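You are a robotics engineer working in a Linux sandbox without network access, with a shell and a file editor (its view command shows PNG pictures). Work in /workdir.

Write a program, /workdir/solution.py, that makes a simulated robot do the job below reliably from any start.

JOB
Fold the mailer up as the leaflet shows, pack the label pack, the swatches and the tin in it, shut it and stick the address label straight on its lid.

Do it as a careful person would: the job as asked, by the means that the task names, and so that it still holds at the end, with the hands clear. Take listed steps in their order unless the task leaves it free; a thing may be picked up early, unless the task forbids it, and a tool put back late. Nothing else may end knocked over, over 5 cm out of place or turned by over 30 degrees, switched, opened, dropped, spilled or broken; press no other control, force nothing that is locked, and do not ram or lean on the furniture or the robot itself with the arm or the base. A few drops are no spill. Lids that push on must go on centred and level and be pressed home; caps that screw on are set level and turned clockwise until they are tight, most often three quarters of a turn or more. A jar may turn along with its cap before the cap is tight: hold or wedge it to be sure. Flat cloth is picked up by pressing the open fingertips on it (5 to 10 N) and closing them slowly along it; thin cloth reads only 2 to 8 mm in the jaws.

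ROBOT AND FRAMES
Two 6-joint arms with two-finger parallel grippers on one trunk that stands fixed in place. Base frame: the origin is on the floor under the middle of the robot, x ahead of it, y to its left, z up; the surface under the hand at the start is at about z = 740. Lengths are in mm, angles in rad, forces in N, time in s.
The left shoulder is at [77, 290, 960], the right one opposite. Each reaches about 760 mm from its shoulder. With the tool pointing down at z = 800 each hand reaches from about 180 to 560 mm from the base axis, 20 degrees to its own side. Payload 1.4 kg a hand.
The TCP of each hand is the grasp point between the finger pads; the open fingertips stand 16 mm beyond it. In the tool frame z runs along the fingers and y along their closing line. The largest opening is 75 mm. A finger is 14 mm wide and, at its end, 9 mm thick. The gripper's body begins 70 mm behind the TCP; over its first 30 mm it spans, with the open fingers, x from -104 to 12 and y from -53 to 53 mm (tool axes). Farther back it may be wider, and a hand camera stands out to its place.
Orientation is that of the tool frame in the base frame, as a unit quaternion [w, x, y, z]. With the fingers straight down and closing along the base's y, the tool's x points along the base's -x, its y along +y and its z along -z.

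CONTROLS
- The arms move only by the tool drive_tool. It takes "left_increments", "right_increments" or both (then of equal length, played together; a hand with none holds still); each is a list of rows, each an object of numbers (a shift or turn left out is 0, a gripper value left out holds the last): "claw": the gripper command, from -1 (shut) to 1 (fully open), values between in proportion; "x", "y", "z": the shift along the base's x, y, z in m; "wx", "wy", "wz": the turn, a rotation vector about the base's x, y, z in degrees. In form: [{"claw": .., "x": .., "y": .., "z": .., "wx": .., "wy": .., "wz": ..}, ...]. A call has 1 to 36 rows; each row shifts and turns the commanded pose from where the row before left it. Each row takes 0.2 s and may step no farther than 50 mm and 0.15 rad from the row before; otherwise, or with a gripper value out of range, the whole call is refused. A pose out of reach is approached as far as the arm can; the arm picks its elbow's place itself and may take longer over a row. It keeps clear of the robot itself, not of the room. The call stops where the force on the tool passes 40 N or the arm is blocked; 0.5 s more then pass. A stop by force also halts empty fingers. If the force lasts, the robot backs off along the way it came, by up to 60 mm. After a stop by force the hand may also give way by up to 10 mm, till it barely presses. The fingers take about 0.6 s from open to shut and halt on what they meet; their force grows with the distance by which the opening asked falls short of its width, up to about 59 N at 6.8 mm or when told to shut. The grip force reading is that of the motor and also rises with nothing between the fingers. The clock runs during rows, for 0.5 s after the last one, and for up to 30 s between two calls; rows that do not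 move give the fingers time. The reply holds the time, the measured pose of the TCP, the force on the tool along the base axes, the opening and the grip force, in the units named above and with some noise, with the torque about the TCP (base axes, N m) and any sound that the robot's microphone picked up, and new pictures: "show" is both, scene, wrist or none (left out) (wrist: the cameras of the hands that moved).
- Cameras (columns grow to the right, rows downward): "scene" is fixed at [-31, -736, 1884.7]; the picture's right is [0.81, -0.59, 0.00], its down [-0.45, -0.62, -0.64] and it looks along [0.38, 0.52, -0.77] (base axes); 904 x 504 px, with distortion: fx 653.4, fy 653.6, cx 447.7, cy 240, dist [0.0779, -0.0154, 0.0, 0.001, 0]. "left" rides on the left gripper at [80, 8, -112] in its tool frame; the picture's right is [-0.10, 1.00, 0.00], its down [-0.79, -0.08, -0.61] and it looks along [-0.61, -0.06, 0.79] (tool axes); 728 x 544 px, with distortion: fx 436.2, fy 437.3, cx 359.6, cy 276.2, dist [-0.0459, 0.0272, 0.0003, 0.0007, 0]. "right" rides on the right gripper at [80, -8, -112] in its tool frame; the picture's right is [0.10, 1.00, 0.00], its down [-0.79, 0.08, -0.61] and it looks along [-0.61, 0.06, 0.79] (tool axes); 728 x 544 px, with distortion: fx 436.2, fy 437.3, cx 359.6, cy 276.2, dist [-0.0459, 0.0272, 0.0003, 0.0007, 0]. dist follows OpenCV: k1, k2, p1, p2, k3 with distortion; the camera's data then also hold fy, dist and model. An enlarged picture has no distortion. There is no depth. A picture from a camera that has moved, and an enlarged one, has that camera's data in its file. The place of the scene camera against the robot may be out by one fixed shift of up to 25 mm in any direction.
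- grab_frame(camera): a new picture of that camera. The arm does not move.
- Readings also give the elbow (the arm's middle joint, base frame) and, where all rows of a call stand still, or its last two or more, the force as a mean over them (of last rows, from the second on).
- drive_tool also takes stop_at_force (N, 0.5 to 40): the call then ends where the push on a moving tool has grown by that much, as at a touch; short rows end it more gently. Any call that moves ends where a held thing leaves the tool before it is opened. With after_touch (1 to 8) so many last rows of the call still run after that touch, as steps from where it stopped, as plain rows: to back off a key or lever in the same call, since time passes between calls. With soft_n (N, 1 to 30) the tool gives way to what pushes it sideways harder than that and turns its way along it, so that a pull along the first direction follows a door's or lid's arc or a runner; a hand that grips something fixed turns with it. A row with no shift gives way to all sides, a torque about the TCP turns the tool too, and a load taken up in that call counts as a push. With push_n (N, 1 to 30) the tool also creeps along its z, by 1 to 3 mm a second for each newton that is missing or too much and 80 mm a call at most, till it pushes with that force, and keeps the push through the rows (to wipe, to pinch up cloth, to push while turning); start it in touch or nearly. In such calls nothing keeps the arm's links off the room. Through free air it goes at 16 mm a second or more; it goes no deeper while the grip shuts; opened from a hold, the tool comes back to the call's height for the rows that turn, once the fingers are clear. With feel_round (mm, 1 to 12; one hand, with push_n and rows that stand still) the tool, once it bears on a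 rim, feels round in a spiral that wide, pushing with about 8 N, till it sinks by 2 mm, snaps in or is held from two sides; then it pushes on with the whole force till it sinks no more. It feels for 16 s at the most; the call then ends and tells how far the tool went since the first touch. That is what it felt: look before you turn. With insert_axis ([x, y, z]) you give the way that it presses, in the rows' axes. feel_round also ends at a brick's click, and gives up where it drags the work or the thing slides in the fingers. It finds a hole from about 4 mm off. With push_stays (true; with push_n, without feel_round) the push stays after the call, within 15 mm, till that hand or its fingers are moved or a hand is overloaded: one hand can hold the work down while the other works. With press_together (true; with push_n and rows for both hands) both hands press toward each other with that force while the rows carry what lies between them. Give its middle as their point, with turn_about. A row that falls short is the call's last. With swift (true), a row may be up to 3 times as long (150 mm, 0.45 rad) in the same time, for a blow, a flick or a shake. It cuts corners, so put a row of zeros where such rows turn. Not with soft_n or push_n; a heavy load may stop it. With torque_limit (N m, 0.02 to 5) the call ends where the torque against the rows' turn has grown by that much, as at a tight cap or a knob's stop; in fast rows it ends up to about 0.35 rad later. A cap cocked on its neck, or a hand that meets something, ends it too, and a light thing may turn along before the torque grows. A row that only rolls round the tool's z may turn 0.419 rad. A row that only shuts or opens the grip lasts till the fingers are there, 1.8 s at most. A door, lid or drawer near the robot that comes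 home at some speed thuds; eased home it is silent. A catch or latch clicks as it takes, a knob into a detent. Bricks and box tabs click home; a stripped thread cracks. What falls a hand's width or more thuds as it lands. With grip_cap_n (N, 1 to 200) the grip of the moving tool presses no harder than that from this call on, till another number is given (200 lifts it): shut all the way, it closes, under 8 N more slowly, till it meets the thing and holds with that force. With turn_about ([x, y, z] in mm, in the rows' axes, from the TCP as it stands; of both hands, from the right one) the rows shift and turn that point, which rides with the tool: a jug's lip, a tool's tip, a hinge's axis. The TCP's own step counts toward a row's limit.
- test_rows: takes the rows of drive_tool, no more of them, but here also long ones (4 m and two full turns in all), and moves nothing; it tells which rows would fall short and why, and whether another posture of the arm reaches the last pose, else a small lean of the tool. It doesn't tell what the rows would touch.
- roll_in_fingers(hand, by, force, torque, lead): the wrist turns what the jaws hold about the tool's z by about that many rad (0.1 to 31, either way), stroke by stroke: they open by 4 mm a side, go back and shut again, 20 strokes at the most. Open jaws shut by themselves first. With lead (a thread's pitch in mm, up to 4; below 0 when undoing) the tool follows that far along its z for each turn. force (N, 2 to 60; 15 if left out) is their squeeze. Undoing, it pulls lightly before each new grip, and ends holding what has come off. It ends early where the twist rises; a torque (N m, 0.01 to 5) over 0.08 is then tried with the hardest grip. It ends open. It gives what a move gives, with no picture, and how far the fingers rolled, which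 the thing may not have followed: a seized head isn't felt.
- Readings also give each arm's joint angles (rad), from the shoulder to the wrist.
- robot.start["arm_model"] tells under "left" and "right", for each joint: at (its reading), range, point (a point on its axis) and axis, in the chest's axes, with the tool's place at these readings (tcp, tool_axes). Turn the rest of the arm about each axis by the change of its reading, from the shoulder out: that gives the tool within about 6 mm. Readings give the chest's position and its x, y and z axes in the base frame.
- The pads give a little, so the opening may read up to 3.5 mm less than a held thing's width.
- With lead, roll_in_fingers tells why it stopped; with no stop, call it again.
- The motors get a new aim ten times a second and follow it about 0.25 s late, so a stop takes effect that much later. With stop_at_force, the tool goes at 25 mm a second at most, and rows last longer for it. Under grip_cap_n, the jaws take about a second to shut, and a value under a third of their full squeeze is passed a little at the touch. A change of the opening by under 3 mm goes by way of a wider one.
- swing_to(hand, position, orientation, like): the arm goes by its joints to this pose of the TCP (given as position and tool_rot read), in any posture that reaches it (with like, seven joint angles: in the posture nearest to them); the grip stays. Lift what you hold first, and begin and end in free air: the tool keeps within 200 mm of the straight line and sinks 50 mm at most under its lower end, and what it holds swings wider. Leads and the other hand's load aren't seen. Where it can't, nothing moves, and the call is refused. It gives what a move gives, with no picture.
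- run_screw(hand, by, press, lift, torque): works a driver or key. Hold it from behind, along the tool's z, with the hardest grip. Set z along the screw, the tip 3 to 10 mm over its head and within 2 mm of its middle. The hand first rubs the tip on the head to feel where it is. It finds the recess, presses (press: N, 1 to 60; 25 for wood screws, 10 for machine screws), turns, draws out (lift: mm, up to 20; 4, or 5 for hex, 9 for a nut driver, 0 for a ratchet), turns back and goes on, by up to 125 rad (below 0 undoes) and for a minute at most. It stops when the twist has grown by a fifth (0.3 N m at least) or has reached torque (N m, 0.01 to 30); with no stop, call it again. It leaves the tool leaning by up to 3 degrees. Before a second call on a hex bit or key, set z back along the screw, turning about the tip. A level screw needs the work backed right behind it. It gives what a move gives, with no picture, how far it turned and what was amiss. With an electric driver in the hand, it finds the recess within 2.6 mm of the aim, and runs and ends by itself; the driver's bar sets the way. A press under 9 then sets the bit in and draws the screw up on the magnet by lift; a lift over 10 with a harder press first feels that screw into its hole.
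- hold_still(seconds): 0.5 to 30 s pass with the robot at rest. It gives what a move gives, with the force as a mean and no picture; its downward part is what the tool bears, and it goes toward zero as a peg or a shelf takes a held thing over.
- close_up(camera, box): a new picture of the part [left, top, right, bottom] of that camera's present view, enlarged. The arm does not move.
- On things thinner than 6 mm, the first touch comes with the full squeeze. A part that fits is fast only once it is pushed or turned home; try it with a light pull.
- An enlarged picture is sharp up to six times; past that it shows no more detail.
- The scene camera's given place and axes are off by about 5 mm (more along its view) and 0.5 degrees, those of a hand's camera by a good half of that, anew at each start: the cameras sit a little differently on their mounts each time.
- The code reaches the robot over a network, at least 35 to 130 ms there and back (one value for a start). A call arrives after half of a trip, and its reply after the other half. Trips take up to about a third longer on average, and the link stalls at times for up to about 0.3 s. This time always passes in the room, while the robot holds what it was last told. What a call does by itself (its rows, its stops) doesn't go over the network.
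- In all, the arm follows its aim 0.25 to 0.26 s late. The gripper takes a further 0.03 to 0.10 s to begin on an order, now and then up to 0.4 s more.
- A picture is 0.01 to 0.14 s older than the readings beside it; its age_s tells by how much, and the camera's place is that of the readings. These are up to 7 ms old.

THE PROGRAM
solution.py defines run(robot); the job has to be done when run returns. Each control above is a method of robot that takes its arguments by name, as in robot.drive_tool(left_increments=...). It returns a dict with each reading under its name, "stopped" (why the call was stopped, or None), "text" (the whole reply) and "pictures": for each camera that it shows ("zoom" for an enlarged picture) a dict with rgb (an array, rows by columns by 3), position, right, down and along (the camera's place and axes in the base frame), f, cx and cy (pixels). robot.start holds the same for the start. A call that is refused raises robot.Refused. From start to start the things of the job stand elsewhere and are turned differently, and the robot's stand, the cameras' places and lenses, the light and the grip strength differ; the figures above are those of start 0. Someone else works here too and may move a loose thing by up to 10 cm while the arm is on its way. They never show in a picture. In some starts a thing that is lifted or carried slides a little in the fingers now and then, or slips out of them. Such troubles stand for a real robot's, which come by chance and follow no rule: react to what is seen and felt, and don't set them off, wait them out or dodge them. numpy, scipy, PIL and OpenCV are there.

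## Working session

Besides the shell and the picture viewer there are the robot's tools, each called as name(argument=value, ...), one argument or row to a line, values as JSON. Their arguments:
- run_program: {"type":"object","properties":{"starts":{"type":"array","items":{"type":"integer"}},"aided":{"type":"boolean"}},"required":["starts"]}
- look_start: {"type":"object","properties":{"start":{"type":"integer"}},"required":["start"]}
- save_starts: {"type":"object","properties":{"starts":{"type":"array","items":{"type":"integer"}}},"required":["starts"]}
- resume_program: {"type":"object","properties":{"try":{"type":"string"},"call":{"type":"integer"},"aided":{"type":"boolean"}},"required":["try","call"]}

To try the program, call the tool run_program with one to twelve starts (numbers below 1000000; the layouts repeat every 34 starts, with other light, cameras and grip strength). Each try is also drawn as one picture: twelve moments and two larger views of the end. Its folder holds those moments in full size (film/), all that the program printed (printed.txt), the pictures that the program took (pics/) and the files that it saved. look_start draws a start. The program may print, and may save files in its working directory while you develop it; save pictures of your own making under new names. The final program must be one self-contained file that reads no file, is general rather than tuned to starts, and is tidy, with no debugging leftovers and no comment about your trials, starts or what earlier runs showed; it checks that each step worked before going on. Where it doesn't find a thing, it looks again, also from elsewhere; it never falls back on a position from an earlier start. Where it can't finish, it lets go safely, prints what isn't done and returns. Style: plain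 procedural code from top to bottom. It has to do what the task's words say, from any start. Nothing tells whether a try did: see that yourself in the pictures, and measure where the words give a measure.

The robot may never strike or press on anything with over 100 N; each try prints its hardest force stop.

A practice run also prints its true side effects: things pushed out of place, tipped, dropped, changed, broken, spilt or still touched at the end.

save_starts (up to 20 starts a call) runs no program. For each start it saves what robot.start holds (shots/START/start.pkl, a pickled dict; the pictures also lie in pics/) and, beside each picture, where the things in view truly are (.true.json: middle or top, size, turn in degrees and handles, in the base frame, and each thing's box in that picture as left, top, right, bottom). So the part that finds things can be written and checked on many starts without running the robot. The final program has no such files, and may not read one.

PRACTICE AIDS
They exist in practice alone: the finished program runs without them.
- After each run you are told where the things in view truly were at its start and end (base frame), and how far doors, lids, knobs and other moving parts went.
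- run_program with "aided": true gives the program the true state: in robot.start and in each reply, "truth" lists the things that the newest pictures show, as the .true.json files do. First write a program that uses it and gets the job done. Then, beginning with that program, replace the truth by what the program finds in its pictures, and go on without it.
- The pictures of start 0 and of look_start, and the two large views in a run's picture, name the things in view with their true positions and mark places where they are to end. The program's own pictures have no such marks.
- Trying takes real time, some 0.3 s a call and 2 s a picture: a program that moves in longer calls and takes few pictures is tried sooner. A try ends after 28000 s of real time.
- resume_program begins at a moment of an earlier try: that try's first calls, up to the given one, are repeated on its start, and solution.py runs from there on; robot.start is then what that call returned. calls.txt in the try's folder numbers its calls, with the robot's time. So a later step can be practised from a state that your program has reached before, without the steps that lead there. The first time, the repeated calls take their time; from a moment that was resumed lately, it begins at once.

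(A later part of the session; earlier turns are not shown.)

```bash
cd /workdir; cat src/b_vis.py src/b_wthings.py
```

```text
# ---------------------------------------------------------------- pictures

CUBE = np.array([(x, y, z) for x in (-0.5, 0.5) for y in (-0.5, 0.5) for z in (-0.5, 0.5)])


def camera_pose(picture):
    axes = np.array([picture["right"], picture["down"], picture["along"]]).T
    return frame(Rotation.from_matrix(axes).as_matrix(), picture["position"])


def project(picture, camera, points):
    local = (points - camera[:3, 3]) @ camera[:3, :3]
    depth = np.maximum(local[..., 2], 1e-3)
    x, y = np.clip(local[..., 0] / depth, -3, 3), np.clip(local[..., 1] / depth, -3, 3)
    if "dist" in picture:
        k1, k2, p1, p2, k3 = picture["dist"]
        r = np.minimum(x * x + y * y, 1.5)
        gain = 1 + k1 * r + k2 * r ** 2 + k3 * r ** 3
        x, y = (x * gain + 2 * p1 * x * y + p2 * (r + 2 * x * x),
                y * gain + p1 * (r + 2 * y * y) + 2 * p2 * x * y)
    return np.stack([picture["f"] * x + picture["cx"],
                     picture.get("fy", picture["f"]) * y + picture["cy"]], -1)


def sample(image, pixels, outside=np.nan):
    pixels = pixels.astype(np.float32)
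    return cv2.remap(image, pixels[..., 0], pixels[..., 1], cv2.INTER_LINEAR,
                     borderMode=cv2.BORDER_CONSTANT, borderValue=(outside,) * 3)


def yellowness(rgb):
    rgb = rgb.astype(np.float32)
    return np.minimum(rgb[..., 0], rgb[..., 1] * 1.15) - rgb[..., 2]


def gripper_blocks(opening):
    """Convex blocks that hold the fingers and the plate that carries them, in the tool's frame."""
    finger = [(7, 16, 3), (-7, 16, 3), (7, -12, 8.5), (-32, -12, 8.5), (7, -35, 15), (-52, -35, 15)]
    root = [(7, -35, 15), (-52, -35, 15), (7, -64, 23), (-104, -55, 23), (-104, -64, 23)]
    blocks = [np.array([(x, side * (opening / 2 + t), z) for x, z, thick in part for t in (0, thick)])
              for side in (-1, 1) for part in (finger, root)]
    half = max(47, opening / 2 + 23)
    return blocks + [np.array([(x, y, z) for x in (-104, 10) for y in (-half, half) for z in (-58, -90)])]


def paint_hull(mask, pixels):
    cv2.fillConvexPoly(mask, cv2.convexHull(np.round(pixels).astype(np.int32)), 1)


def grown(mask, margin):
    return cv2.dilate(mask.astype(np.uint8), np.ones((2 * margin + 1,) * 2, np.uint8)) > 0


def arms_in_picture(job, picture, camera):
    """The part of a hand's picture that the grippers and the arms may cover."""
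    mask = np.zeros(picture["rgb"].shape[:2], np.uint8)
    for arm in job.arms:
        joints = chain(arm, arm.joints)[2]
        wrist, lens, roll = carry(arm.pose, [(-44, 0, -167), (82, 0, -120), (-44, 0, -110)])
        links = [(joints[1], joints[2], 55), (joints[2], joints[3], 55), (joints[3], wrist, 55),
                 (wrist, wrist, 90), (wrist, roll, 38), (roll, lens, 24)]
        for first, second, radius in links if np.linalg.norm(lens - camera[:3, 3]) > 30 else []:
            for place in np.linspace(first, second, 9):
                ball = place + radius * 1.15 * np.vstack([np.eye(3), -np.eye(3), CUBE * 1.15])
                if carry(inverse(camera), ball)[:, 2].min() > 5:
                    paint_hull(mask, project(picture, camera, ball))
        for block in gripper_blocks(arm.width):
            if carry(inverse(camera) @ arm.pose, block)[:, 2].max() > 5:
                paint_hull(mask, project(picture, camera, carry(arm.pose, block)))
    return grown(mask, 7)


def lens_of(arm, error=None):
    error = arm.error if error is None else error
    return frame(rotation(error[12:15]), error[15:18]) @ arm.lens


def camera_of(view):
    return true_pose(view.arm, view.joints, view.lag) @ lens_of(view.arm)


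def hand_view(job, arm):
    picture = job.robot.grab_frame(camera=arm.name)["pictures"][arm.name]
    arm.joints = solve(arm, camera_pose(picture) @ inverse(arm.lens), arm.joints)[0]
    arm.pose = true_pose(arm, arm.joints, arm.lag)
    view = SimpleNamespace(picture=picture, arm=arm, joints=arm.joints, lag=arm.lag, tints=tints(picture["rgb"]))
    view.camera = camera_of(view)
    view.hidden = arms_in_picture(job, picture, view.camera)
    return view


def look(job, *arms):
    """Views from these hands, once they have come to rest."""
    take_readings(job, job.robot.hold_still(seconds=0.8))
    return [hand_view(job, arm) for arm in arms]


def tints(rgb):
    """How much each pixel is of a colour, whatever the exposure."""
    red, green, blue = cv2.GaussianBlur(rgb.astype(np.float32), (0, 0), 0.7).transpose(2, 0, 1)
    return {"warm": (np.minimum(red, 1.15 * green) - blue) / (red + 25), "orange": (red - green) / (red + 25),
            "blue": (blue - green) / (blue + 25), "green": (green - np.maximum(red, blue)) / (green + 25),
            "peach": (red - green) / (np.abs(red - blue) + 12) * (red > blue + 20),
            "white": np.minimum(np.minimum(red, green), blue) / 255}


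def floor_plan(step):
    """Points of the table's plane in front of the robot; rows run along x and columns along y."""
    x, y = np.meshgrid(np.arange(0, 900, step), np.arange(-700, 700, step), indexing="ij")
    return np.stack([x, y, np.full(x.shape, TABLE)], -1)


def plan_cell(points, step):
    return np.round((np.asarray(points)[..., 1::-1] + (700, 0)) / step).astype(np.int32)


def from_above(view, image, step):
    """An image of a view laid on the table's plane, with NaN where the view doesn't show the plane."""
    rays = floor_plan(step) - view.camera[:3, 3]
    image = np.where(view.hidden, np.nan, image).astype(np.float32)
    result = sample(image, project(view.picture, view.camera, floor_plan(step)))
    length = np.linalg.norm(rays, axis=-1)
    result[(rays @ view.camera[:3, 2] < 0.6 * length) | (rays[..., 2] > -0.3 * length)] = np.nan
    return result


# ---------------------------------------------------------------- the blank

# Half of the outline. The mailer's x runs along its long side, its y toward the lid.
HALF_OUTLINE = [
    (0, -110.8), (5, -112.2), (9, -116.2), (11, -121.6), (95, -121.6), (95, -119.8), (124.6, -117.5),
    (149.3, -103.7), (149.3, -66), (145.4, -62.2), (95.5, -62.2), (95.5, -59), (98.3, -59), (103, -60.2),
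    (161.3, -60.2), (161.3, -56), (168, -55.8), (228.2, -53), (228.2, -42), (231, -40), (231, -22),
    (228.2, -20), (228.2, 20), (231, 22), (231, 40), (228.2, 42), (228.2, 53), (168, 55.8), (161.3, 56),
    (161.3, 60.2), (103, 60.2), (98.3, 59), (95.5, 59), (95.5, 62.2), (145.4, 62.2), (149.3, 66),
    (149.3, 103.7), (124.6, 117.5), (95, 119.8), (95, 121.8), (87.3, 121.8), (87.3, 124.6), (95, 125.6),
    (104, 129.6), (114, 136.7), (122, 146.2), (132, 159.3), (140.4, 172.6), (140.4, 210.6), (87.3, 229.4),
    (87.3, 236.2), (82.2, 236.2), (82.2, 271.3), (80.5, 278.3), (75.5, 286.3), (68, 290.8), (60, 292.6)]
OUTLINE = np.array(HALF_OUTLINE + [(-x, y) for x, y in HALF_OUTLINE[:0:-1]], float)
SLOTS = [np.array([(x - 2.3, y - 12.3), (x - 2.3, y + 12.3), (x + 2.3, y + 12.3), (x + 2.3, y - 12.3)])
         for x in (-91.3, 91.3) for y in (-30.9, 30.9)]


def edge_points(polygons, height, step=4):
    points, directions = [], []
    for polygon in polygons:
        for a, b in zip(polygon, np.roll(polygon, -1, 0)):
            length = np.linalg.norm(b - a)
            if length > 7:
                for t in np.linspace(2.5 / length, 1 - 2.5 / length, max(1, int(length / step))):
                    points.append([*(a + (b - a) * t), height])
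                    directions.append([*((b - a) / length), 0])
    return np.array(points), np.array(directions)


BLANK_EDGE = edge_points([OUTLINE] + SLOTS, CARD)


def find_edges(view, score, camera, points, directions, reach, least=25):
    """For model points on an edge, the nearby place in the picture where the score drops across it."""
    pixels = project(view.picture, camera, points)
    along = project(view.picture, camera, points + directions * 0.5) - pixels
    along /= np.linalg.norm(along, axis=1)[:, None] + 1e-9
    normals = np.c_[-along[:, 1], along[:, 0]]
    offsets = np.arange(-reach - 1, reach + 1.01, 0.5)
    values = sample(score, pixels[:, None] + normals[:, None] * offsets[None, :, None])
    drops, offsets = np.nan_to_num(values[:, :-4] - values[:, 4:]), offsets[2:-2]
    best = np.argmax(np.minimum(drops, 1.8 * least) * (1 - 0.5 * np.abs(offsets) / reach) + drops * 0.05, 1)
    weights = (np.abs(offsets - offsets[best][:, None]) <= 2.1) * np.maximum(drops, 0) ** 2
    found = pixels + normals * ((weights * offsets).sum(1) / (weights.sum(1) + 1e-9))[:, None]
    visible = np.isfinite(values[:, values.shape[1] // 2])
    return found, normals, visible & (drops[np.arange(len(best)), best] > least), visible


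def card_score(view):
    score = cv2.GaussianBlur(yellowness(view.picture["rgb"]), (0, 0), 0.7)
    score[view.hidden] = np.nan
    return score


def see_blank(view, blank, reaches=(40, 30, 20, 12, 8, 5, 3, 3)):
    """Fit the flat blank's outline in one picture. Gives the camera's pose in the blank's frame,
    the weight of that fit, and the share of the outline in view that was found."""
    points, directions = BLANK_EDGE
    score, camera = card_score(view), inverse(blank) @ view.camera
    sizes = np.array([0.1] * 3 + [1e-4] * 3)

    def nudged(change):
        return camera @ frame(rotation(change[3:]), change[:3])

    for reach in reaches:
        found, normals, good, visible = find_edges(view, score, camera, points, directions, reach)
        if good.sum() < 40:
            return camera, np.zeros((6, 6)), 0.0
        for _ in range(3):
            pixels = project(view.picture, camera, points[good])
            miss = ((found[good] - pixels) * normals[good]).sum(1)
            slope = np.stack([((project(view.picture, nudged(change), points[good]) - pixels)
                               * normals[good]).sum(1) for change in np.diag(sizes)], 1) / sizes
            trust = 1 / (1 + (5 * miss / reach) ** 2)
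            weight = slope.T @ (slope * trust[:, None])
            damping = np.diag([1e-2] * 3 + [1e3] * 3) * reach
            camera = nudged(np.linalg.solve(weight + damping, slope.T @ (trust * miss)))
    return camera, weight, (np.abs(miss) < 1).sum() / visible.sum()


def note_blank(job, view):
    """Keep a hand's view of the blank for the calibration."""
    camera, weight, share = see_blank(view, job.box)
    if share < 0.5:
        return False
    spread = np.linalg.inv(weight + 1e-6 * np.eye(6)) + np.diag([0.5] * 3 + [0.002] * 3) ** 2
    job.sightings.append(SimpleNamespace(arm=view.arm, joints=view.joints, lag=view.lag, camera=camera,
                                         root=np.linalg.cholesky(np.linalg.inv(spread)).T,
                                         placing=len(job.placings) - 1))
    return True


def search_blank(views, step=6):
    """Where the blank's shape best covers the card that these views show."""
    plans = np.array([from_above(view, np.sign(view.tints["warm"] - 0.22), step) for view in views])
    plan = np.nansum(plans, 0) / np.maximum(np.isfinite(plans).sum(0), 1)
    plan = np.pad(plan.astype(np.float32), 50)
    found = []
    for yaw in range(0, 360, 3):
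        shape = np.zeros((101, 101), np.float32)
        corners = carry(turn(Z, yaw), np.c_[OUTLINE, np.zeros(len(OUTLINE))])[:, 1::-1] / step + 50
        cv2.fillPoly(shape, [np.round(corners * 16).astype(np.int32)], 1, shift=4)
        _, cover, _, (column, row) = cv2.minMaxLoc(cv2.matchTemplate(plan, shape, cv2.TM_CCORR))
        found.append((cover, *floor_plan(step)[row, column, :2], yaw))
    return flat(*max(found)[1:])


def learn_arms(job, views):
    """Find the blank in these views and fit the arms' errors to them."""
    job.sightings, job.placings = [], []
    for arm in job.arms:
        fits = [(view, search_blank([view])) for view in views
                if view.arm is arm and (view.tints["warm"] > 0.22).mean() > 0.08 and view.camera[2, 3] > 1000]
        fits = [(see_blank(view, blank), view, blank) for view, blank in fits]
        if not fits:
            return False
        _, view, job.box = max(fits, key=lambda fit: fit[0][2] * np.sqrt(fit[0][1][0, 0]))
        job.placings = job.placings or [np.array([*job.box[:2, 3], yaw_of(job.box)])]
        if not note_blank(job, view):
            return False
    for _ in range(3):
        misfit = calibrate(job)
        job.sightings = []
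        for view in views:
            view.camera = camera_of(view)
            note_blank(job, view)
    misfit = calibrate(job)
    for view in views:
        view.camera = camera_of(view)
    return misfit < 2.5 and all(sum(seen.arm is arm for seen in job.sightings) >= 5 for arm in job.arms)


def calibrate(job):
    """Fit both arms' errors and the blank's places to all sightings so far. Gives the misfit."""
    count = 2 * len(ERROR_SPREAD)

    def miss_of(seen, values):
        error = values[:count].reshape(2, -1)[HANDS.index(seen.arm.name)] * ERROR_SPREAD
        model = true_pose(seen.arm, seen.joints, seen.lag, error) @ lens_of(seen.arm, error)
        gap = inverse(flat(*values[count:].reshape(-1, 3)[seen.placing]) @ seen.camera) @ model
        return seen.root @ np.r_[gap[:3, 3], rotation_vector(gap[:3, :3])]

    values = np.r_[np.ravel([arm.error / ERROR_SPREAD for arm in job.arms]), np.ravel(job.placings)]
    for _ in range(3):
        weight = np.diag(np.r_[np.ones(count), np.full(len(values) - count, 1e-4)])
        pull, misses = np.r_[-values[:count], np.zeros(len(values) - count)], []
        for seen in job.sightings:
            own = np.r_[HANDS.index(seen.arm.name) * count // 2 + np.arange(count // 2),
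                        count + 3 * seen.placing + np.arange(3)]
            miss = miss_of(seen, values)
            slope = np.stack([miss_of(seen, values + nudge) - miss for nudge in np.eye(len(values))[own] / 100], 1) * 100
            misses.append(np.sqrt(np.mean(miss ** 2)))
            trust = min(1, 3 / misses[-1])
            weight[np.ix_(own, own)] += trust * slope.T @ slope
            pull[own] -= trust * slope.T @ miss
        values = values + np.linalg.solve(weight, pull)
    job.placings = list(values[count:].reshape(-1, 3))
    job.box = flat(*job.placings[-1])
    for arm, error in zip(job.arms, values[:count].reshape(2, -1)):
        arm.error = error * ERROR_SPREAD
        arm.pose = true_pose(arm, arm.joints, arm.lag)
        arm.goal = true_pose(arm, arm.aim, arm.lag)
    return np.median(misses)
# ---------------------------------------------------------------- the loose things

LABEL_SIZE = (60.0, 105.0, 0.0)
LABEL_HEIGHT = 815.0
RING = np.array([(np.cos(angle), np.sin(angle)) for angle in np.radians(np.arange(0, 360, 10))])
THINGS = {
    "label pack": SimpleNamespace(
        corners=(CUBE + Z / 2) * (80, 45, 16), width=45, height=TABLE,
        levels=[("warm", 0.25), ("orange", 0.12)] + [("peach", level) for level in (0.14, 0.2, 0.26, 0.32, 0.38, 0.45)]),
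    "swatches": SimpleNamespace(
        corners=(CUBE + Z / 2) * (75, 42, 17), width=42, height=TABLE, levels=[("blue", 0.2), ("blue", 0.32)]),
    "tin": SimpleNamespace(
        corners=np.array([(*spoke * 24.5, z) for spoke in RING for z in (0, 17)]), width=49, height=TABLE,
        levels=[("green", 0.05), ("green", 0.12)]),
    "address label": SimpleNamespace(
        corners=CUBE * LABEL_SIZE, width=0, height=LABEL_HEIGHT,
        levels=[("white", level) for level in (0.45, 0.55, 0.65, 0.75, 0.85, 0.93)])}


def point_on_plane(view, pixel, height):
    picture, camera = view.picture, view.camera
    ray = camera[:3, :3] @ [(pixel[0] - picture["cx"]) / picture["f"], (pixel[1] - picture["cy"]) / picture["f"], 1]
    return camera[:3, 3] + ray * (height - camera[2, 3]) / min(ray[2], -0.05)


def patches(view, levels, hidden):
    """The rims of the patches of a colour, and which of their points lie in plain view."""
    cut_off = grown(np.pad(hidden[1:-1, 1:-1], 1, constant_values=True), 3)
    for tint, level in levels:
        mask = ((view.tints[tint] > level) & ~hidden).astype(np.uint8)
        if tint == "white":
            mask = cv2.morphologyEx(mask, cv2.MORPH_CLOSE, np.ones((5, 5), np.uint8))
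            mask = cv2.morphologyEx(mask, cv2.MORPH_OPEN, cv2.getStructuringElement(cv2.MORPH_ELLIPSE, (9, 9)))
        for rim in cv2.findContours(mask, cv2.RETR_EXTERNAL, cv2.CHAIN_APPROX_NONE)[0]:
            if len(rim) > 70:
                yield rim[:, 0], ~cut_off[rim[:, 0, 1], rim[:, 0, 0]]


def fit_thing(view, corners, height, rim, plain):
    """Fit a convex thing that lies level to a patch. Gives its pose and a measure of doubt in mm."""
    middle = point_on_plane(view, rim.mean(0), height + corners[:, 2].mean())
    scale = np.linalg.norm(middle - view.camera[:3, 3]) / view.picture["f"]
    usable = plain[np.argmax(rim @ RING.T, 0)]
    extents = (rim @ RING.T).max(0) + 0.5

    def outline(values):
        return project(view.picture, view.camera, carry(flat(*values, height), corners))

    def misses(values):
        return ((outline(values) @ RING.T).max(0) - extents)[usable] * scale

    areas = [cv2.contourArea(cv2.convexHull(points.astype(np.float32))) for points in (rim, outline([*middle[:2], 0]))]
    if usable.mean() < 0.6 or not 0.55 < areas[0] / areas[1] < 1.5:
        return None, np.inf
    guess = min(([*middle[:2], yaw] for yaw in range(0, 180, 15)), key=lambda values: np.abs(misses(values)).sum())
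    fit = least_squares(misses, guess, loss="soft_l1", max_nfev=15)
    return flat(*fit.x, height), np.sqrt(np.mean(fit.fun ** 2)) + 4 * (1 - usable.mean()) + scale


def mailer_in_picture(job, view):
    mask = np.zeros(view.hidden.shape, np.uint8)
    for name, panel in PANELS.items():
        corners = np.array([(x, y, z) for x, y in panel.outline for z in (0, CARD)])
        paint_hull(mask, project(view.picture, view.camera, carry(job.box @ panel_pose(name, job.angles), corners)))
    return grown(mask, 3)


def find_thing(job, views, name, near=(450, 0), within=650, on_mailer=False, doubt=4.5):
    """The pose of a loose thing beside the mailer or on it, or None."""
    thing, found = THINGS[name], [(doubt, None)]
    height = thing.height + CARD * on_mailer
    for view in views:
        hidden = view.hidden if on_mailer else view.hidden | mailer_in_picture(job, view)
        for rim, plain in patches(view, thing.levels, hidden):
            place = point_on_plane(view, rim.mean(0), height)
            if np.linalg.norm(place[:2] - np.asarray(near)[:2]) < within and place[0] < 790:
                found.append(fit_thing(view, thing.corners, height, rim, plain)[::-1])
    return min(found, key=lambda fit: fit[0])[1]


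# ---------------------------------------------------------------- the room on the table

STEP = 4


def map_table(job, views):
    """Which cells of the floor plan show the table's colour or the card, and where its front edge is."""
    blank = np.zeros(floor_plan(STEP).shape[:2], np.uint8)
    cv2.fillPoly(blank, [plan_cell(carry(job.box, np.c_[OUTLINE, np.zeros(len(OUTLINE))]), STEP)], 1)
    around = grown(blank, 12) & ~grown(blank, 3)
    votes, floor = np.zeros((2, *blank.shape)), np.zeros((2, *blank.shape))
    for arm in job.arms:
        own = [view for view in views if view.arm is arm]
        colours = np.array([[from_above(view, view.tints[tint], STEP) for tint in ("orange", "blue")] for view in own])
        usual = np.nanmedian(colours[:, :, around], axis=(0, 2))
        change = colours - usual[:, None, None]
        votes += [(np.linalg.norm(change, axis=1) < 0.07).sum(0), np.isfinite(change[:, 0]).sum(0)]
        floor += [(change[:, 1] > 0.15).sum(0), np.isfinite(change[:, 0]).sum(0)]
    table = cv2.medianBlur(((votes[0] > 0.3 * votes[1]) | grown(blank, 2)).astype(np.uint8), 5)
    middle = slice(*plan_cell([(0, -300), (0, 300)], STEP)[:, 0])
    rows = floor[0, :, middle].sum(1) - votes[0, :, middle].sum(1)
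    return table, max(150, STEP * int(np.argmax(np.cumsum(rows[:450 // STEP])) + 1))
```

```bash
cd /workdir; cat tools/views.py; cat /tmp/v2.py /tmp/v3.py 2>/dev/null; cat src/dev.py | head -170
```

```text
"""exec this: loads src, gives load(run) -> (start, job, views)"""
import pickle,glob,sys,time,os,numpy as np
exec(''.join(open(f).read() for f in sorted(glob.glob('/workdir/src/[a-w]_*.py'))))
np.set_printoptions(suppress=True,linewidth=200,precision=1)
def LOG(*a): print(*a)
def MARK(*a): pass
def records(run):
    f=open(f'/workdir/runs/{run}/views.pkl','rb'); out=[]
    try:
        while 1: out.append(pickle.load(f))
    except EOFError: return out
def mkjob(run):
    st=pickle.load(open(f'/workdir/runs/{run}/start.pkl','rb'))
    return SimpleNamespace(arms=[make_arm(st,n) for n in HANDS],sightings=[],placings=[],clicks=0)
def mkview(job,r,errors=False):
    pic=dict(r['picture'],rgb=cv2.imdecode(r['png'],1))
    for a,s in zip(job.arms,r['arms']):
        a.joints,a.lag,a.width=s['joints'],s['lag'],s['width']; a.aim=a.joints
        if errors: a.error=s['error']
        a.pose=true_pose(a,a.joints,a.lag)
    job.robot=SimpleNamespace(grab_frame=lambda camera:{'pictures':{camera:pic}})
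    v=hand_view(job,job.arms[r['name']=='right']); v.rec=r; return v
def sheet(ims,cols,size,path='/workdir/v/a.png'):
    ims=[cv2.resize(i,size,interpolation=cv2.INTER_AREA) for i in ims]; ims+=[ims[0]*0]*(-len(ims)%cols)
    cv2.imwrite(path,np.vstack([np.hstack(ims[i:i+cols]) for i in range(0,len(ims),cols)])[:,:,::-1])
exec(open('/workdir/tools/views.py').read())
run='092_start20'; R=records(run); print(len(R))
job=mkjob(run); job.angles={}; job.things={}
V=[mkview(job,r) for r in R[:22]]
print(learn_arms(job,V),calibrate(job),[sum(s.arm is a for s in job.sightings) for a in job.arms],job.box[:2,3])
for n in THINGS:
    o=''
    for i,v in enumerate(V):
        hidden=v.hidden|mailer_in_picture(job,v); best=9e9
        for rim,plain in patches(v,THINGS[n].levels,hidden):
            p,d=fit_thing(v,THINGS[n].corners,THINGS[n].height,rim,plain)
            if d<best: best,P=d,p
        if best<15: o+=f' {i}:{best:.1f}{P[:2,3].round().astype(int)}'
    print(n,o)
exec(open('/workdir/tools/views.py').read())
run='092_start20'; R=records(run)
job=mkjob(run); job.angles={}; job.things={}
V=[mkview(job,r) for r in R[:22]]; ims=[]
for i,v in enumerate(V):
    if v.arm.name=='right':
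        w=v.tints['warm']; o=f'{i} z{v.camera[2,3]:.0f} warm {(w>0.22).mean():.2f} {(w>0.1).mean():.2f} '
        if (w>0.22).mean()>0.03 and v.camera[2,3]>1000:
            b=search_blank([v]); s=see_blank(v,b); o+=f'{b[:2,3]} {yaw_of(b):.0f} share {s[2]:.2f}'
        print(o); 
        if i in(1,7,9,13,17,21): ims.append(v.picture['rgb'])
sheet(ims,3,(420,314))
import pickle, time, glob, os
np.set_printoptions(suppress=True, linewidth=220, precision=1)
KNOWN=set()
class Spy:
    def __init__(s, robot, n=0):
        s.r=robot; s.n=n; s.start=robot.start; s.Refused=robot.Refused; s.truth={}; s.last=None; s.t=0; s.pic=0; s.seen=[]; s.fresh=False; s.recent=[]
    def known(s,l):
        k=re.sub(r'[-\d.]+','',l)[:25]; r=k in KNOWN; KNOWN.add(k); return r
    def __getattr__(s, k):
        f=getattr(s.r,k)
        def g(**kw):
            s.n+=1; r=f(**kw); s.last=r; s.t=r.get('time',s.t); s.pic+=bool(r.get('pictures'))
            if r.get('truth') and r.get('pictures'): s.truth={**s.truth,**{t['name'].replace('mailer ',''):t for t in r['truth']}}; s.seen=[t['name'].replace('mailer ','') for t in r['truth']]; s.fresh=True; s.recent=(s.recent if k=='grab_frame' and kw['camera']!='scene' else [])+s.seen
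            if k=='drive_tool': s.recent=[]
            for l in r['text'].split('\n'):
                if l.strip() and not l.startswith(('truth','time','left_','right_','chest','picture','pics')) and (k=='drive_tool' and any(w in l for w in('thud','crack','short','stopped')) and not('held thing' in l and 'z' in l[:0]) or not s.known(l) and s.n>60): LOG('   ~',l[:200])
            return r
        return g
SPY=None; DRY=False
def LOG(*a):
    with open('log.txt','a') as f: print(f'[{SPY.n} {SPY.t:.0f}s]',*a,file=f)
SHORT={'front wall':'F','back wall':'B','lid':'L','tuck flap':'T'}
for s_,c_ in(('left','l'),('right','r')):
    for n_,k_ in(('front ear','fe'),('back ear','be'),('outer wall','O'),('wall top','P'),('inner wall','I'),('lid wing','W')): SHORT[s_+' '+n_]=c_+k_
def ANG(job=None):
    t=SPY.truth; o=' '.join(f"{k}{'=' if n in SPY.seen else '~'}{t[n]['now']:.0f}" for n,k in SHORT.items() if n in t and abs(t[n]['now'])>0.6)
    if 'mailer' in t: o+=f" box={[int(x) for x in t['mailer']['centre']]},{t['mailer']['yaw']:.0f},t{t['mailer']['tilt']}"
    return o
def ST(job,tag,*arms):
    o=''
    for a in arms:
        I=inverse(job.box); p=carry(I@a.pose,TIP*Z); o+=f' {a.name[0]}:tip{p} err{p-carry(I@a.goal,TIP*Z)} F{I[:3,:3]@a.force} w{a.width:.0f}'
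    LOG(tag,o,ANG() if getattr(SPY,'fresh',0) is True else ''); SPY.fresh=False
def SNAP(job,tag,cams=('scene',),at=(0,40,30),size=260):
    for c in cams:
        if c=='scene':
            p=job.scene; C=camera_pose(p); P=carry(job.box,at); uv=project(p,C,P); w=size*p['f']/np.linalg.norm(P-C[:3,3])
            b=[max(0,int(uv[0]-w)),max(0,int(uv[1]-w*.56)),min(903,int(uv[0]+w)),min(503,int(uv[1]+w*.56))]
            im=SPY.close_up(camera='scene',box=b)['pictures']['zoom']['rgb']
        else: im=SPY.grab_frame(camera=c)['pictures'][c]['rgb']
        im=im[:,:,::-1].copy(); cv2.putText(im,f'{SPY.n} {tag}',(5,28),0,1,(0,0,255),2); cv2.imwrite(f's{SPY.n:04d}_{tag}_{c}.jpg',im)
_tr=take_readings
def take_readings(job,reply):
    _tr(job,reply)
    with open('rec.pkl','ab') as f:
        for a in job.arms:
            if hasattr(a,'aim') and a.name+'_moment' in reply: pickle.dump((SPY.n,a.name,a.width,a.aim.copy(),a.joints.copy(),a.lag.copy(),a.push.copy(),a.force.copy(),np.array(reply[a.name+'_moment']),a.pose.copy()),f)
def TPOSE(job,name,z=TABLE):
    m=SPY.truth[name]; return job.D@flat(*m['centre'][:2],m['yaw'],z)
TN={'front':'front wall','back':'back wall','lid':'lid','tuck':'tuck flap'}
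for s_,w_ in((-1,'left'),(1,'right')):
    for k_,n_ in(('front ear','front ear'),('back ear','back ear'),('outer','outer wall'),('top','wall top'),('inner','inner wall'),('wing','lid wing')): TN[k_,s_]=w_+' '+n_
MARKS=True; PICS=()
def MARK(job,tag,*arms):
    if not MARKS: return
    if PICS: SNAP(job,str(tag).replace(' ',''),[a.name if c=='hand' else c for c in PICS for a in arms[:1]])
    else: SPY.grab_frame(camera='scene')
    ST(job,tag,*arms)
def short(k): return k if isinstance(k,str) else ''.join(w[0] for w in k[0].split())+'-+'[k[1]>0]
def CHECK(job,box,angles,share,expected):
    SPY.fresh=False; T=SPY.truth; seen=set(SPY.recent); SPY.recent=[]
    with open('states.pkl','ab') as f: pickle.dump((SPY.n,dict(T),job.D,box,angles,seen),f)
    o=f'==> ({box[0,3]:.0f},{box[1,3]:.0f},{yaw_of(box):.0f}) sh{share:.2f}'
    if 'mailer' in seen:
        d=inverse(TPOSE(job,'mailer'))@box
        if np.abs(d[:2,3]).max()>2.5 or abs(yaw_of(d))>1.4: o+=f' OFF{d[:2,3]} {yaw_of(d):.1f} t{T["mailer"]["tilt"]}'
    for k in FOLDS:
        t=T[TN[k]]['now'] if TN[k] in seen else None; off=t is not None and abs(t-angles[k])>4
        if off or k in(expected or {}) and (len(expected)<9 or abs(angles[k]-job.angles[k])>4): o+=f' {short(k)}:{angles[k]:.0f}'+(f'!{t:.0f}' if off else '')
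    LOG(o)
_ob=observe
def observe(job,expected=None):
    global TAG
    TAG=('observe',expected or {},dict(job.angles),job.box.copy())
    if not DRY: _ob(job,expected); TAG=''; return
    free=[a for a in job.arms if not a.push.any()]
    for a in free: a.opening=75
    look_from(job,REST,*free); job.angles.update(expected or {})
    if job.angles['front']==0 and getattr(job,'dry',0): job.box=job.first
_sb=slide_blank
def slide_blank(job,*a,**k): job.dry=1; _sb(job,*a,**k)
_sl=see_label
def see_label(job):
    global TAG,fit_label
    if DRY: fit_label=lambda v,p,hanging=0:(p,1)
    TAG='label'; p=_sl(job); TAG=''
    if 'address label' in SPY.truth and not DRY: d=inverse(TPOSE(job,'address label',815))@p; LOG('label vs truth',d[:3,3],round((yaw_of(d)+90)%180-90,1))
    return p
def ZOOM(job,tag,arm,at,size):
    p=SPY.grab_frame(camera=arm.name)['pictures'][arm.name]; C=arm.pose@lens_of(arm); P=carry(job.box,at); uv=project(p,C,P); w=size*p['f']/np.linalg.norm(P-C[:3,3])
    if DRY: return
    b=[max(0,int(uv[0]-w)),max(0,int(uv[1]-w*.75)),min(727,int(uv[0]+w)),min(543,int(uv[1]+w*.75))]
    im=SPY.close_up(camera=arm.name,box=b)['pictures']['zoom']['rgb'][:,:,::-1].copy(); cv2.putText(im,f'{SPY.n} {tag}',(5,28),0,1,(0,0,255),2); cv2.imwrite(f's{SPY.n:04d}_{tag}.jpg',im)
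def LAB(job):
    T=SPY.truth; t=T.get('address label')
    if t and not DRY and 'lid' in T: m=T['mailer']; LOG('   label-goal',carry(inverse(flat(*T['lid']['centre'][:2],m['yaw'])),np.array(t['centre']))-(20,0,0),round((t['yaw']-m['yaw']+90)%180-90,1),np.array(t['foot_top_z'])-740)
_las=look_at_spot
def look_at_spot(job):
    global TAG
    TAG='hang' if job.arms[1].opening<1 else 'end'; v=_las(job); TAG=''
    if not DRY: ZOOM(job,'spot',job.arms[0],(20,10,70),85)
    return v
_hv=hand_view
TAG=''
def hand_view(job,arm):
    v=_hv(job,arm)
    if not DRY:
        p={k:x for k,x in v.picture.items() if k!='rgb'}
        with open('views.pkl','ab') as f:
            pickle.dump(dict(n=SPY.n,tag=TAG,name=arm.name,png=cv2.imencode('.png',v.picture['rgb'])[1],picture=p,truth=dict(SPY.truth),seen=list(SPY.seen),
                arms=[dict(joints=a.joints.copy(),lag=a.lag.copy(),width=a.width,error=a.error.copy()) for a in job.arms],box=getattr(job,'box',None),angles=dict(getattr(job,'angles',{}))),f)
    return v

def DUMP(job,tag):
    pickle.dump({k:v for k,v in job.__dict__.items() if k not in('robot','reply','sightings')},open(tag+'.pkl','wb'))
_survey=survey
def survey(job):
    job.scene=job.robot.start['pictures']['scene']
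    if DRY:
        for a in job.arms: take_over(job,a)
        j=pickle.load(open(os.environ['JOB'],'rb')); job.__dict__.update({k:v for k,v in j.items() if k not in('arms','angles')}); job.D=np.eye(4); return
    pickle.dump(dict(job.robot.start),open('start.pkl','wb'))
    _survey(job); m=SPY.truth.get('mailer'); job.D=job.box@inverse(flat(*m['centre'][:2],m['yaw'])) if m else np.eye(4)
    LOG('survey',len(job.sightings),'edge',job.edge,'first',job.first[:2,3],round(yaw_of(job.first)),job.bulge,'second',job.second[:2,3],round(yaw_of(job.second)),
        [round(float(np.linalg.norm((TPOSE(job,n)-job.things[n])[:2,3]))) for n in THINGS if n in SPY.truth])
    DUMP(job,'job')
_seek=seek
def seek(job,arm,name):
    global TAG
    TAG='seek '+name; r=True if DRY else _seek(job,arm,name); TAG=''
    if not r: LOG('SEEK FAILED',name)
    return r
_li=look_inside
def look_inside(job,arm,name):
    global TAG
    TAG='inside '+name; r=_li(job,arm,name); TAG=''
    if DRY: job.things[name]=job.box; return True
    if name in SPY.truth: LOG('   truly',carry(inverse(TPOSE(job,'mailer')),TPOSE(job,name,SPY.truth[name]['centre'][2])[:3,3]))
    return r
_ho=holds
def holds(arm,name): return True if DRY else _ho(arm,name)
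_ls=lock_side
def lock_side(job,side): return _ls(job,side) or DRY
_run=run
def run(robot):
    import traceback
    global SPY,MARKS,print
    SPY=Spy(robot); MARKS=not DRY and 'truth' in robot.start
    try: _run(SPY)
    except Exception as e:
        LOG('EXC',repr(e)[:200],[(f.name,f.line[:50]) for f in traceback.extract_tb(e.__traceback__)[-3:]])
        if DRY: raise
    if not DRY: SPY.grab_frame(camera='scene'); LOG('END',ANG())
_print=print
def print(*a,**k):
    if k: return _print(*a,**k)
    if not a[0].startswith('Trouble'): LOG('SAID',*a)
```

```bash
cd /workdir; cat src/b_x_state.py; cat src/f_label.py
```

```text
# ---------------------------------------------------------------- how the mailer stands

FOLDS = list(PANELS)[1:]


def describe_panel(name):
    """Points round a panel with their directions, the crease that each lies on, and the panel's sides."""
    panel = PANELS[name]
    panel.rim, panel.along = edge_points([panel.outline], CARD / 2, 5)
    panel.joins = np.full(len(panel.rim), -1)
    for number, fold in enumerate(FOLDS):
        other = PANELS[fold]
        if name in (fold, other.parent):
            panel.joins[np.abs(panel.rim @ other.out - other.crease) < 0.1] = number
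    hull = cv2.convexHull(panel.outline.astype(np.float32))[:, 0]
    outward = (np.roll(hull, -1, 0) - hull)[:, ::-1] * (1, -1)
    panel.sides = np.c_[outward, -(outward * hull).sum(1)].T


def panel_poses(box, angles):
    poses = {"base": box}
    for name in FOLDS:
        poses[name] = poses[PANELS[name].parent] @ fold_of(name, angles[name])
    return poses


def silhouette(view, poses, shrink=1):
    mask = np.zeros(np.array(view.hidden.shape) // shrink, np.uint8)
    corners = [carry(poses[name], np.insert(panel.outline, 2, CARD / 2, 1)) for name, panel in PANELS.items()]
    pixels = np.round((project(view.picture, view.camera, np.vstack(corners)) + 0.5) * 16 / shrink - 8).astype(np.int32)
    for polygon in np.split(pixels, np.cumsum([len(own) for own in corners])[:-1]):
        cv2.fillPoly(mask, [polygon], 1, shift=4)
    return mask


def overlap(views, box, angles):
    """The area of card in the pictures that the mailer would cover, less the other area that it would."""
    poses = panel_poses(box, angles)
    return sum(np.vdot(silhouette(view, poses, 4), view.card) for view in views)


def edges_in_sight(view, poses, angles):
    """The points on the panels' rims that a camera sees, their directions and their panels' numbers."""
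    eye, parts = view.camera[:3, 3], []
    sharp = np.array([abs(angles[name]) > 40 for name in FOLDS] + [True])
    for number, (name, panel) in enumerate(PANELS.items()):
        facing = np.sign(carry(inverse(poses[name]), eye)[2])
        shown = sharp[panel.joins]
        points = panel.rim + facing * CARD / 2 * Z + np.cross(panel.along, Z) * (panel.joins >= 0)[:, None]
        parts.append((carry(poses[name], points[shown]), facing * panel.along[shown] @ poses[name][:3, :3].T,
                      np.full(shown.sum(), number)))
    points, directions, owners = (np.concatenate(part) for part in zip(*parts))
    free = carry(inverse(view.camera), points)[:, 2] > 30
    for number, (name, panel) in enumerate(PANELS.items()):
        start, ends = (carry(inverse(poses[name]), places) - CARD / 2 * Z for places in (eye, points))
        hits = start + (ends - start) * (start[2] / (start[2] - ends[:, 2] + 1e-9))[:, None]
        free &= ~((start[2] * ends[:, 2] < 0) & (owners != number)
                  & (hits[:, :2] @ panel.sides[:2] + panel.sides[2] < 0).all(1))
    return points[free], directions[free], owners[free]


def match_edges(view, poses, angles, reach):
    """The rim points in sight, and how far from each the picture shows an edge. Against the table
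    the card is the yellower side; against other card it is lighter or darker."""
    points, directions, owners = edges_in_sight(view, poses, angles)
    pixels = project(view.picture, view.camera, points)
    misses = []
    for score in (view.score, view.shade, -view.shade):
        found, normals, good, visible = find_edges(view, score, view.camera, points, directions, reach, 14)
        misses.append(np.where(good, ((found - pixels) * normals).sum(1), np.inf))
    inside = sample(silhouette(view, poses), (pixels + 5 * normals)[:, None], 0)[:, 0] > 0
    misses = np.where(inside, np.where(np.abs(misses[2]) + 1.5 < np.abs(misses[1]), misses[2], misses[1]), misses[0])
    return points[visible], normals[visible], owners[visible], misses[visible]


def agreement(views, box, angles):
    poses = panel_poses(box, angles)
    misses = np.concatenate([match_edges(view, poses, angles, 3)[3] for view in views])
    return np.sum(1 / (1 + (misses / 2.5) ** 2) - 0.45) + overlap(views, box, angles) / 2


def search_pose(views, box, angles, steps):
    """Shift and turn the mailer in ever smaller steps for as long as it covers more of the card."""
    best = overlap(views, box, angles)
    for step in steps:
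        for _ in range(8):
            trials = [box @ change for size in (-step, step) for change in (
                shift(x=size), shift(y=size), turn(Z, size / 2.5), turn(Z, size / 2.5, 120 * Y))]
            scores = [overlap(views, trial, angles) for trial in trials]
            if max(scores) <= best:
                break
            box, best = trials[int(np.argmax(scores))], max(scores)
    return box


def refine(views, box, angles, spreads, reaches):
    """Fit the pose and the angles to the edges. Gives them, and the share of the rims that was found."""
    moved_by = np.array([[fold in lineage(name) for fold in FOLDS] for name in PANELS])
    spread = np.r_[20, 20, 1.5, 0.015, 0.015, 0.2, np.radians([spreads.get(name, 1.5) for name in FOLDS])]
    change, share = np.zeros(len(spread)), 0.0
    for reach in reaches:
        pose = box @ frame(rotation(change[3:6]), change[:3])
        now = {name: angles[name] + np.degrees(step) for name, step in zip(FOLDS, change[6:])}
        poses = panel_poses(pose, now)
        axes = np.array([*pose[:3, :3].T] + [poses[name][:3, :3] @ np.cross(PANELS[name].out, Z) for name in FOLDS])
        hinges = np.array([pose[:3, 3]] * 3 + [carry(poses[name], PANELS[name].out * PANELS[name].crease + Z * CARD / 2)
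                                               for name in FOLDS])
        slopes, misses = [], []
        for view in views:
            points, normals, owners, miss = match_edges(view, poses, now, reach)
            pixels = project(view.picture, view.camera, points)
            pull = np.stack([((project(view.picture, view.camera, points + axis) - pixels) * normals).sum(1)
                             for axis in (X, Y, Z)], 1)
            turns = (np.cross(axes, points[:, None] - hinges) * pull[:, None]).sum(2)
            slopes.append(np.c_[pull @ pose[:3, :3], turns[:, :3], turns[:, 3:] * moved_by[owners]])
            misses.append(miss)
        slope, miss = np.vstack(slopes), np.concatenate(misses)
        share = np.sum(np.abs(miss) < 1.5) / max(len(miss), 60)
        slope, miss, step = slope[np.isfinite(miss)], miss[np.isfinite(miss)], np.zeros(len(spread))
        for _ in range(4):
            trust = 0.15 / (1 + (3 * (miss - slope @ step) / reach) ** 2) ** 2
            step = np.linalg.solve(slope.T @ (slope * trust[:, None]) + np.diag(spread ** -2.0),
                                   slope.T @ (trust * miss) - change / spread ** 2)
        change += step
    pose = box @ frame(rotation(change[3:6]), change[:3])
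    return (flat(*pose[:2, 3], yaw_of(pose)),
            {name: angles[name] + np.degrees(step) for name, step in zip(FOLDS, change[6:])}, share)


def lineage(name):
    return [name] + lineage(PANELS[name].parent) if name else []


def fit_from(views, box, angles, changed):
    angles, spreads = dict(angles), dict.fromkeys(changed, 15.0)

    def scan(measure, step):
        for name in sorted(changed, key=FOLDS.index):
            trials = np.r_[angles[name], np.arange(-60 if "front ear" in name else -10, 125, step)]
            angles[name] = max(trials, key=lambda angle: measure(views, box, {**angles, name: angle}) - abs(angle - trials[0]) / 15)

    for steps in ((32, 16, 8), (8, 4, 2)):
        box = search_pose(views, box, angles, steps)
        scan(overlap, 5)
    box, angles, _ = refine(views, box, angles, spreads, (14, 10, 7, 5, 4))
    scan(agreement, 4)
    return refine(views, box, angles, spreads, (6, 4, 3, 3))


def fit_mailer(views, box, angles, expected):
    """The mailer's pose and angles from these views, and how well they fit.
    The creases for which an angle is expected may stand anyhow."""
    for view in views:
        view.score = card_score(view)
        view.shade = np.where(view.hidden, np.nan, cv2.GaussianBlur(view.picture["rgb"][..., 1] * 1.0, (0, 0), 0.7))
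        card = np.where(view.hidden, 0, np.sign(view.tints["warm"] - 0.22))
        view.card = cv2.resize(card, None, fx=0.25, fy=0.25, interpolation=cv2.INTER_AREA)
    fits = [fit_from(views, box, {**angles, **expected}, expected)]
    if any(min(abs(fits[0][1][name] - angle), abs(angles[name] - angle)) > 15 for name, angle in expected.items()):
        fits.append(fit_from(views, box, angles, expected))
    return max(fits, key=lambda fit: agreement(views, *fit[:2]))


for panel_name in PANELS:
    describe_panel(panel_name)
# ---------------------------------------------------------------- the address label

LABEL_EDGE = edge_points([np.array([(-30, -52.5), (30, -52.5), (30, 52.5), (-30, 52.5)])], 0, 3)


def fit_label(views, pose, hanging=False):
    """Fit the edges of the label, or of its far end if it hangs. Gives its pose and the share that was found."""
    points, directions = (part[LABEL_EDGE[0][:, 1] > (12 if hanging else -60)] for part in LABEL_EDGE)
    spread = (9, 9, 3, 0.1, 0.02, 0.1) if hanging else (9, 9, 0.3, 0.002, 0.002, 0.15)
    papers = [np.where(view.hidden, np.nan, cv2.morphologyEx(view.tints["white"] * 255, cv2.MORPH_CLOSE, np.ones((9, 9))))
              for view in views]
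    change = np.zeros(6)

    def moved(change):
        return pose @ frame(rotation(change[3:]), change[:3])

    def misses(change):
        places = carry(moved(change), points)
        return np.concatenate([((found - project(view.picture, view.camera, places)) * normals).sum(1)[good]
                               for view, (found, normals, good, _) in zip(views, matches)] + [change / spread])

    for reach in (30, 24, 16, 10, 6, 4, 3):
        matches = [find_edges(view, paper, view.camera, carry(moved(change), points),
                              directions @ moved(change)[:3, :3].T, reach, 18) for view, paper in zip(views, papers)]
        change = least_squares(misses, change, loss="cauchy", f_scale=reach / 4, x_scale=spread).x
    return moved(change), np.sum(np.abs(misses(change)[:-6]) < 1.5) / max(len(points) / 2, sum(match[3].sum() for match in matches))


def see_label(job):
    """The label's pose on its feeder, from close by."""
    right, name = job.arms[1], "address label"
    right.opening = 75
    for _ in range(3):
        place, views = job.things[name][:3, 3], []
        heading = wrist_heading(right, place)
        for turned in (95, 60):
            swing(job, right, within_reach(right, lambda lean: [
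                hand(place, heading + turned, carry(turn(Z, heading), -lean * X), (-20, 0, 125))])[0])
            views += look(job, right)
        pose, share = fit_label(views, job.things[name])
        LOG('label fit',round(share,2),(inverse(job.things[name])@pose)[:3,3])
        if share > 0.55:
            return pose
        look_from(job, REST, right)
        seek(job, right, name)
    raise Trouble("the address label could not be made out")


def label_grip(label, pitch, roll, depth=11.0):
    """The hand at the label's near end, one finger over it and one under it."""
    return label @ hand((0, depth - LABEL_SIZE[1] / 2, 0), 90 + roll * 90, (pitch - 90) * Y)


def peel_label(job, label):
    """Draw the label up off its feeder. Gives the side that the hand's camera is on."""
    right = job.arms[1]
    back = shift(*label[:3, :3] @ (0, -30, 0))
    grips = [(label_grip(label, pitch, roll), roll) for pitch in (28, 34, 40, 46) for roll in (-1, 1)]
    grip, roll = max(grips, key=lambda way: min(0.15, room_of(right, [back @ way[0], way[0], shift(z=70) @ way[0]])))
    right.opening = 26
    swing(job, right, shift(z=70) @ back @ grip)
    move(job, right, back @ grip, within=2)
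    move(job, right, point(grip, speed=50), within=1.5, grip_cap_n=200)
    move(job, right, [point(grip, 0), point(grip), point(grip)])
    MARK(job,'gripped',right)
    move(job, right, [shift(*label[:3, :3] @ (0, 0.15 * length, 0.52 * length)) @ grip for length in (45, 150)], speed=30)
    return roll


def label_spot(job):
    """The place on the shut lid where the leaflet shows the label."""
    return job.box @ shift(*carry(panel_pose("lid", job.angles), (20, 180.2, 0)))


def look_at_spot(job):
    left, views = job.arms[0], []
    left.opening = 0
    for heading, lean in ((0, (-28, 0, 0)), (-40, (-26, -4, 0))):
        swing(job, left, label_spot(job) @ hand((0, 35, 10), heading, lean, (0, 0, 150)))
        views += look(job, left)
    return views


def holding(spot, roll, slope, lift=0.0, length=94.5):
    """The hand with the label, whose far edge lies on the lid while the rest rises at this slope."""
    return spot @ hand((0, 52.5, 3 + lift) + length * direction(-Y, slope), 90 + roll * 90, -62 * Y)


def aim_label(job, roll):
    """Hold the label over the lid and see how it hangs. Gives the spot to aim at."""
    right, spot = job.arms[1], label_spot(job)
    swing(job, right, holding(spot, roll, 39, 45))
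    move(job, right, holding(spot, roll, 39, 14), within=1.5)
    views = look_at_spot(job)
    tip = frame(spot[:3, :3], carry(right.pose, TIP * Z))
    pose, share = fit_label(views, tip @ shift(0, 74, -59) @ turn(X, -43) @ shift(y=-52.5), hanging=True)
    hangs = flat(*carry(pose, 52.5 * Y)[:2], yaw_of(pose), spot[2, 3]) @ shift(y=-52.5)
    LOG('hangs',round(share,2),carry(inverse(spot)@pose,52.5*Y),round(yaw_of(inverse(spot)@pose),1)); LAB(job)
    if share < 0.4:
        raise Trouble("the address label is not in the hand")
    return spot @ inverse(hangs) @ spot


def smooth_label(job, along):
    """Rub a half of the label on: the fingertips press on it and spread, which doesn't drag the mailer."""
    left, spot = job.arms[0], label_spot(job)

    def way(across, height, opening=None, force=0.0):
        pose = hand((across, along, 3 + along * 0.05 + height), 0, (-30, -3, 0))
        return point(spot @ pose, opening, -force * Z)

    go_above(job, left, way(0, 10).pose, 0, 25)
    for across in (0, 21, -21):
        move(job, left, [way(across, 10, 0), point(way(across, 1).pose, speed=25), way(across, 0, 0, 4)]
             + [way(across, 0, opening, 7) for opening in (0, 13, 26, 40, 40)] + [way(across, 0, 40, 2), way(across, 10)])
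    move(job, left, way(-21, 60))


def lay_label(job, aim, roll):
    """Lay the label down from its far edge on. The finger under it is peeled off while the other one holds it down."""
    left, right = job.arms

    def way(pitch, opening, height, back=0.0, force=0.0):
        under = np.array([0, -42 - back, height])
        pose = hand(under + direction(Y, 90 - pitch) * opening / 2, 90 + roll * 90, (pitch - 90) * Y)
        return point(aim @ pose, opening, -force * Z)

    move(job, right, holding(aim, roll, 39, 9), within=1.5)
    move(job, right, [holding(aim, roll, slope) for slope in (39, 36, 28, 18, 10, 5)], speed=27)
    MARK(job,'down',right); LAB(job)
    smooth_label(job, 25)
    swing(job, left, rest_pose(left))
    move(job, right, [way(28, 0, 11), way(28, 10, 11), way(28, 10, 11)])
    move(job, right, [way(50, 10, 9), way(75, 10, 5), way(97, 10, 2)], speed=80)
    MARK(job,'steep',right); LAB(job)
    move(job, right, [way(97, 10, 0, 0, 3)] + [way(97, 10 + back, 0.12 * back, back, 6) for back in (0, 6, 12, 18, 24)], speed=20)
    move(job, right, [way(97, 34, 3, 24, 2), way(97, 34, 27, 24), way(97, 34, 70, 24)], speed=50)
    MARK(job,'free',right); LAB(job)


def stick_label(job):
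    roll = peel_label(job, see_label(job))
    lay_label(job, aim_label(job, roll), roll)
    job.labelled = True
    return {"lid": job.angles["lid"]}


def rub_label(job):
    smooth_label(job, -25)
    return {"lid": job.angles["lid"]}


def check_label(job):
    pose, share = fit_label(look_at_spot(job), label_spot(job))
    off = inverse(label_spot(job)) @ pose
    LOG('final label',round(share,2),off[:3,3],round(yaw_of(off),1)); LAB(job)
    if share < 0.5 or np.linalg.norm(off[:2, 3]) > 15 or abs(yaw_of(off)) > 6:
        raise Trouble("the address label does not lie straight in its place")
```

```bash
cd /workdir; cp -r src src_ctx13a; python3 -W ignore /tmp/v3.py
```

```text
1 z1081 warm 0.00 0.02 
3 z1070 warm 0.00 0.03 
5 z1120 warm 0.00 0.02 
7 z1103 warm 0.06 0.14 [894. 512.] -105 share 0.00
9 z969 warm 0.06 0.18 
11 z1027 warm 0.27 0.37 [480. 218.] 135 share 0.00
13 z919 warm 0.07 0.14 
15 z904 warm 0.12 0.14 
17 z870 warm 0.11 0.22 
19 z1031 warm 0.03 0.13 [306. 278.] 90 share 0.00
21 z1021 warm 0.05 0.11 [822. 530.] -90 share 0.23
```

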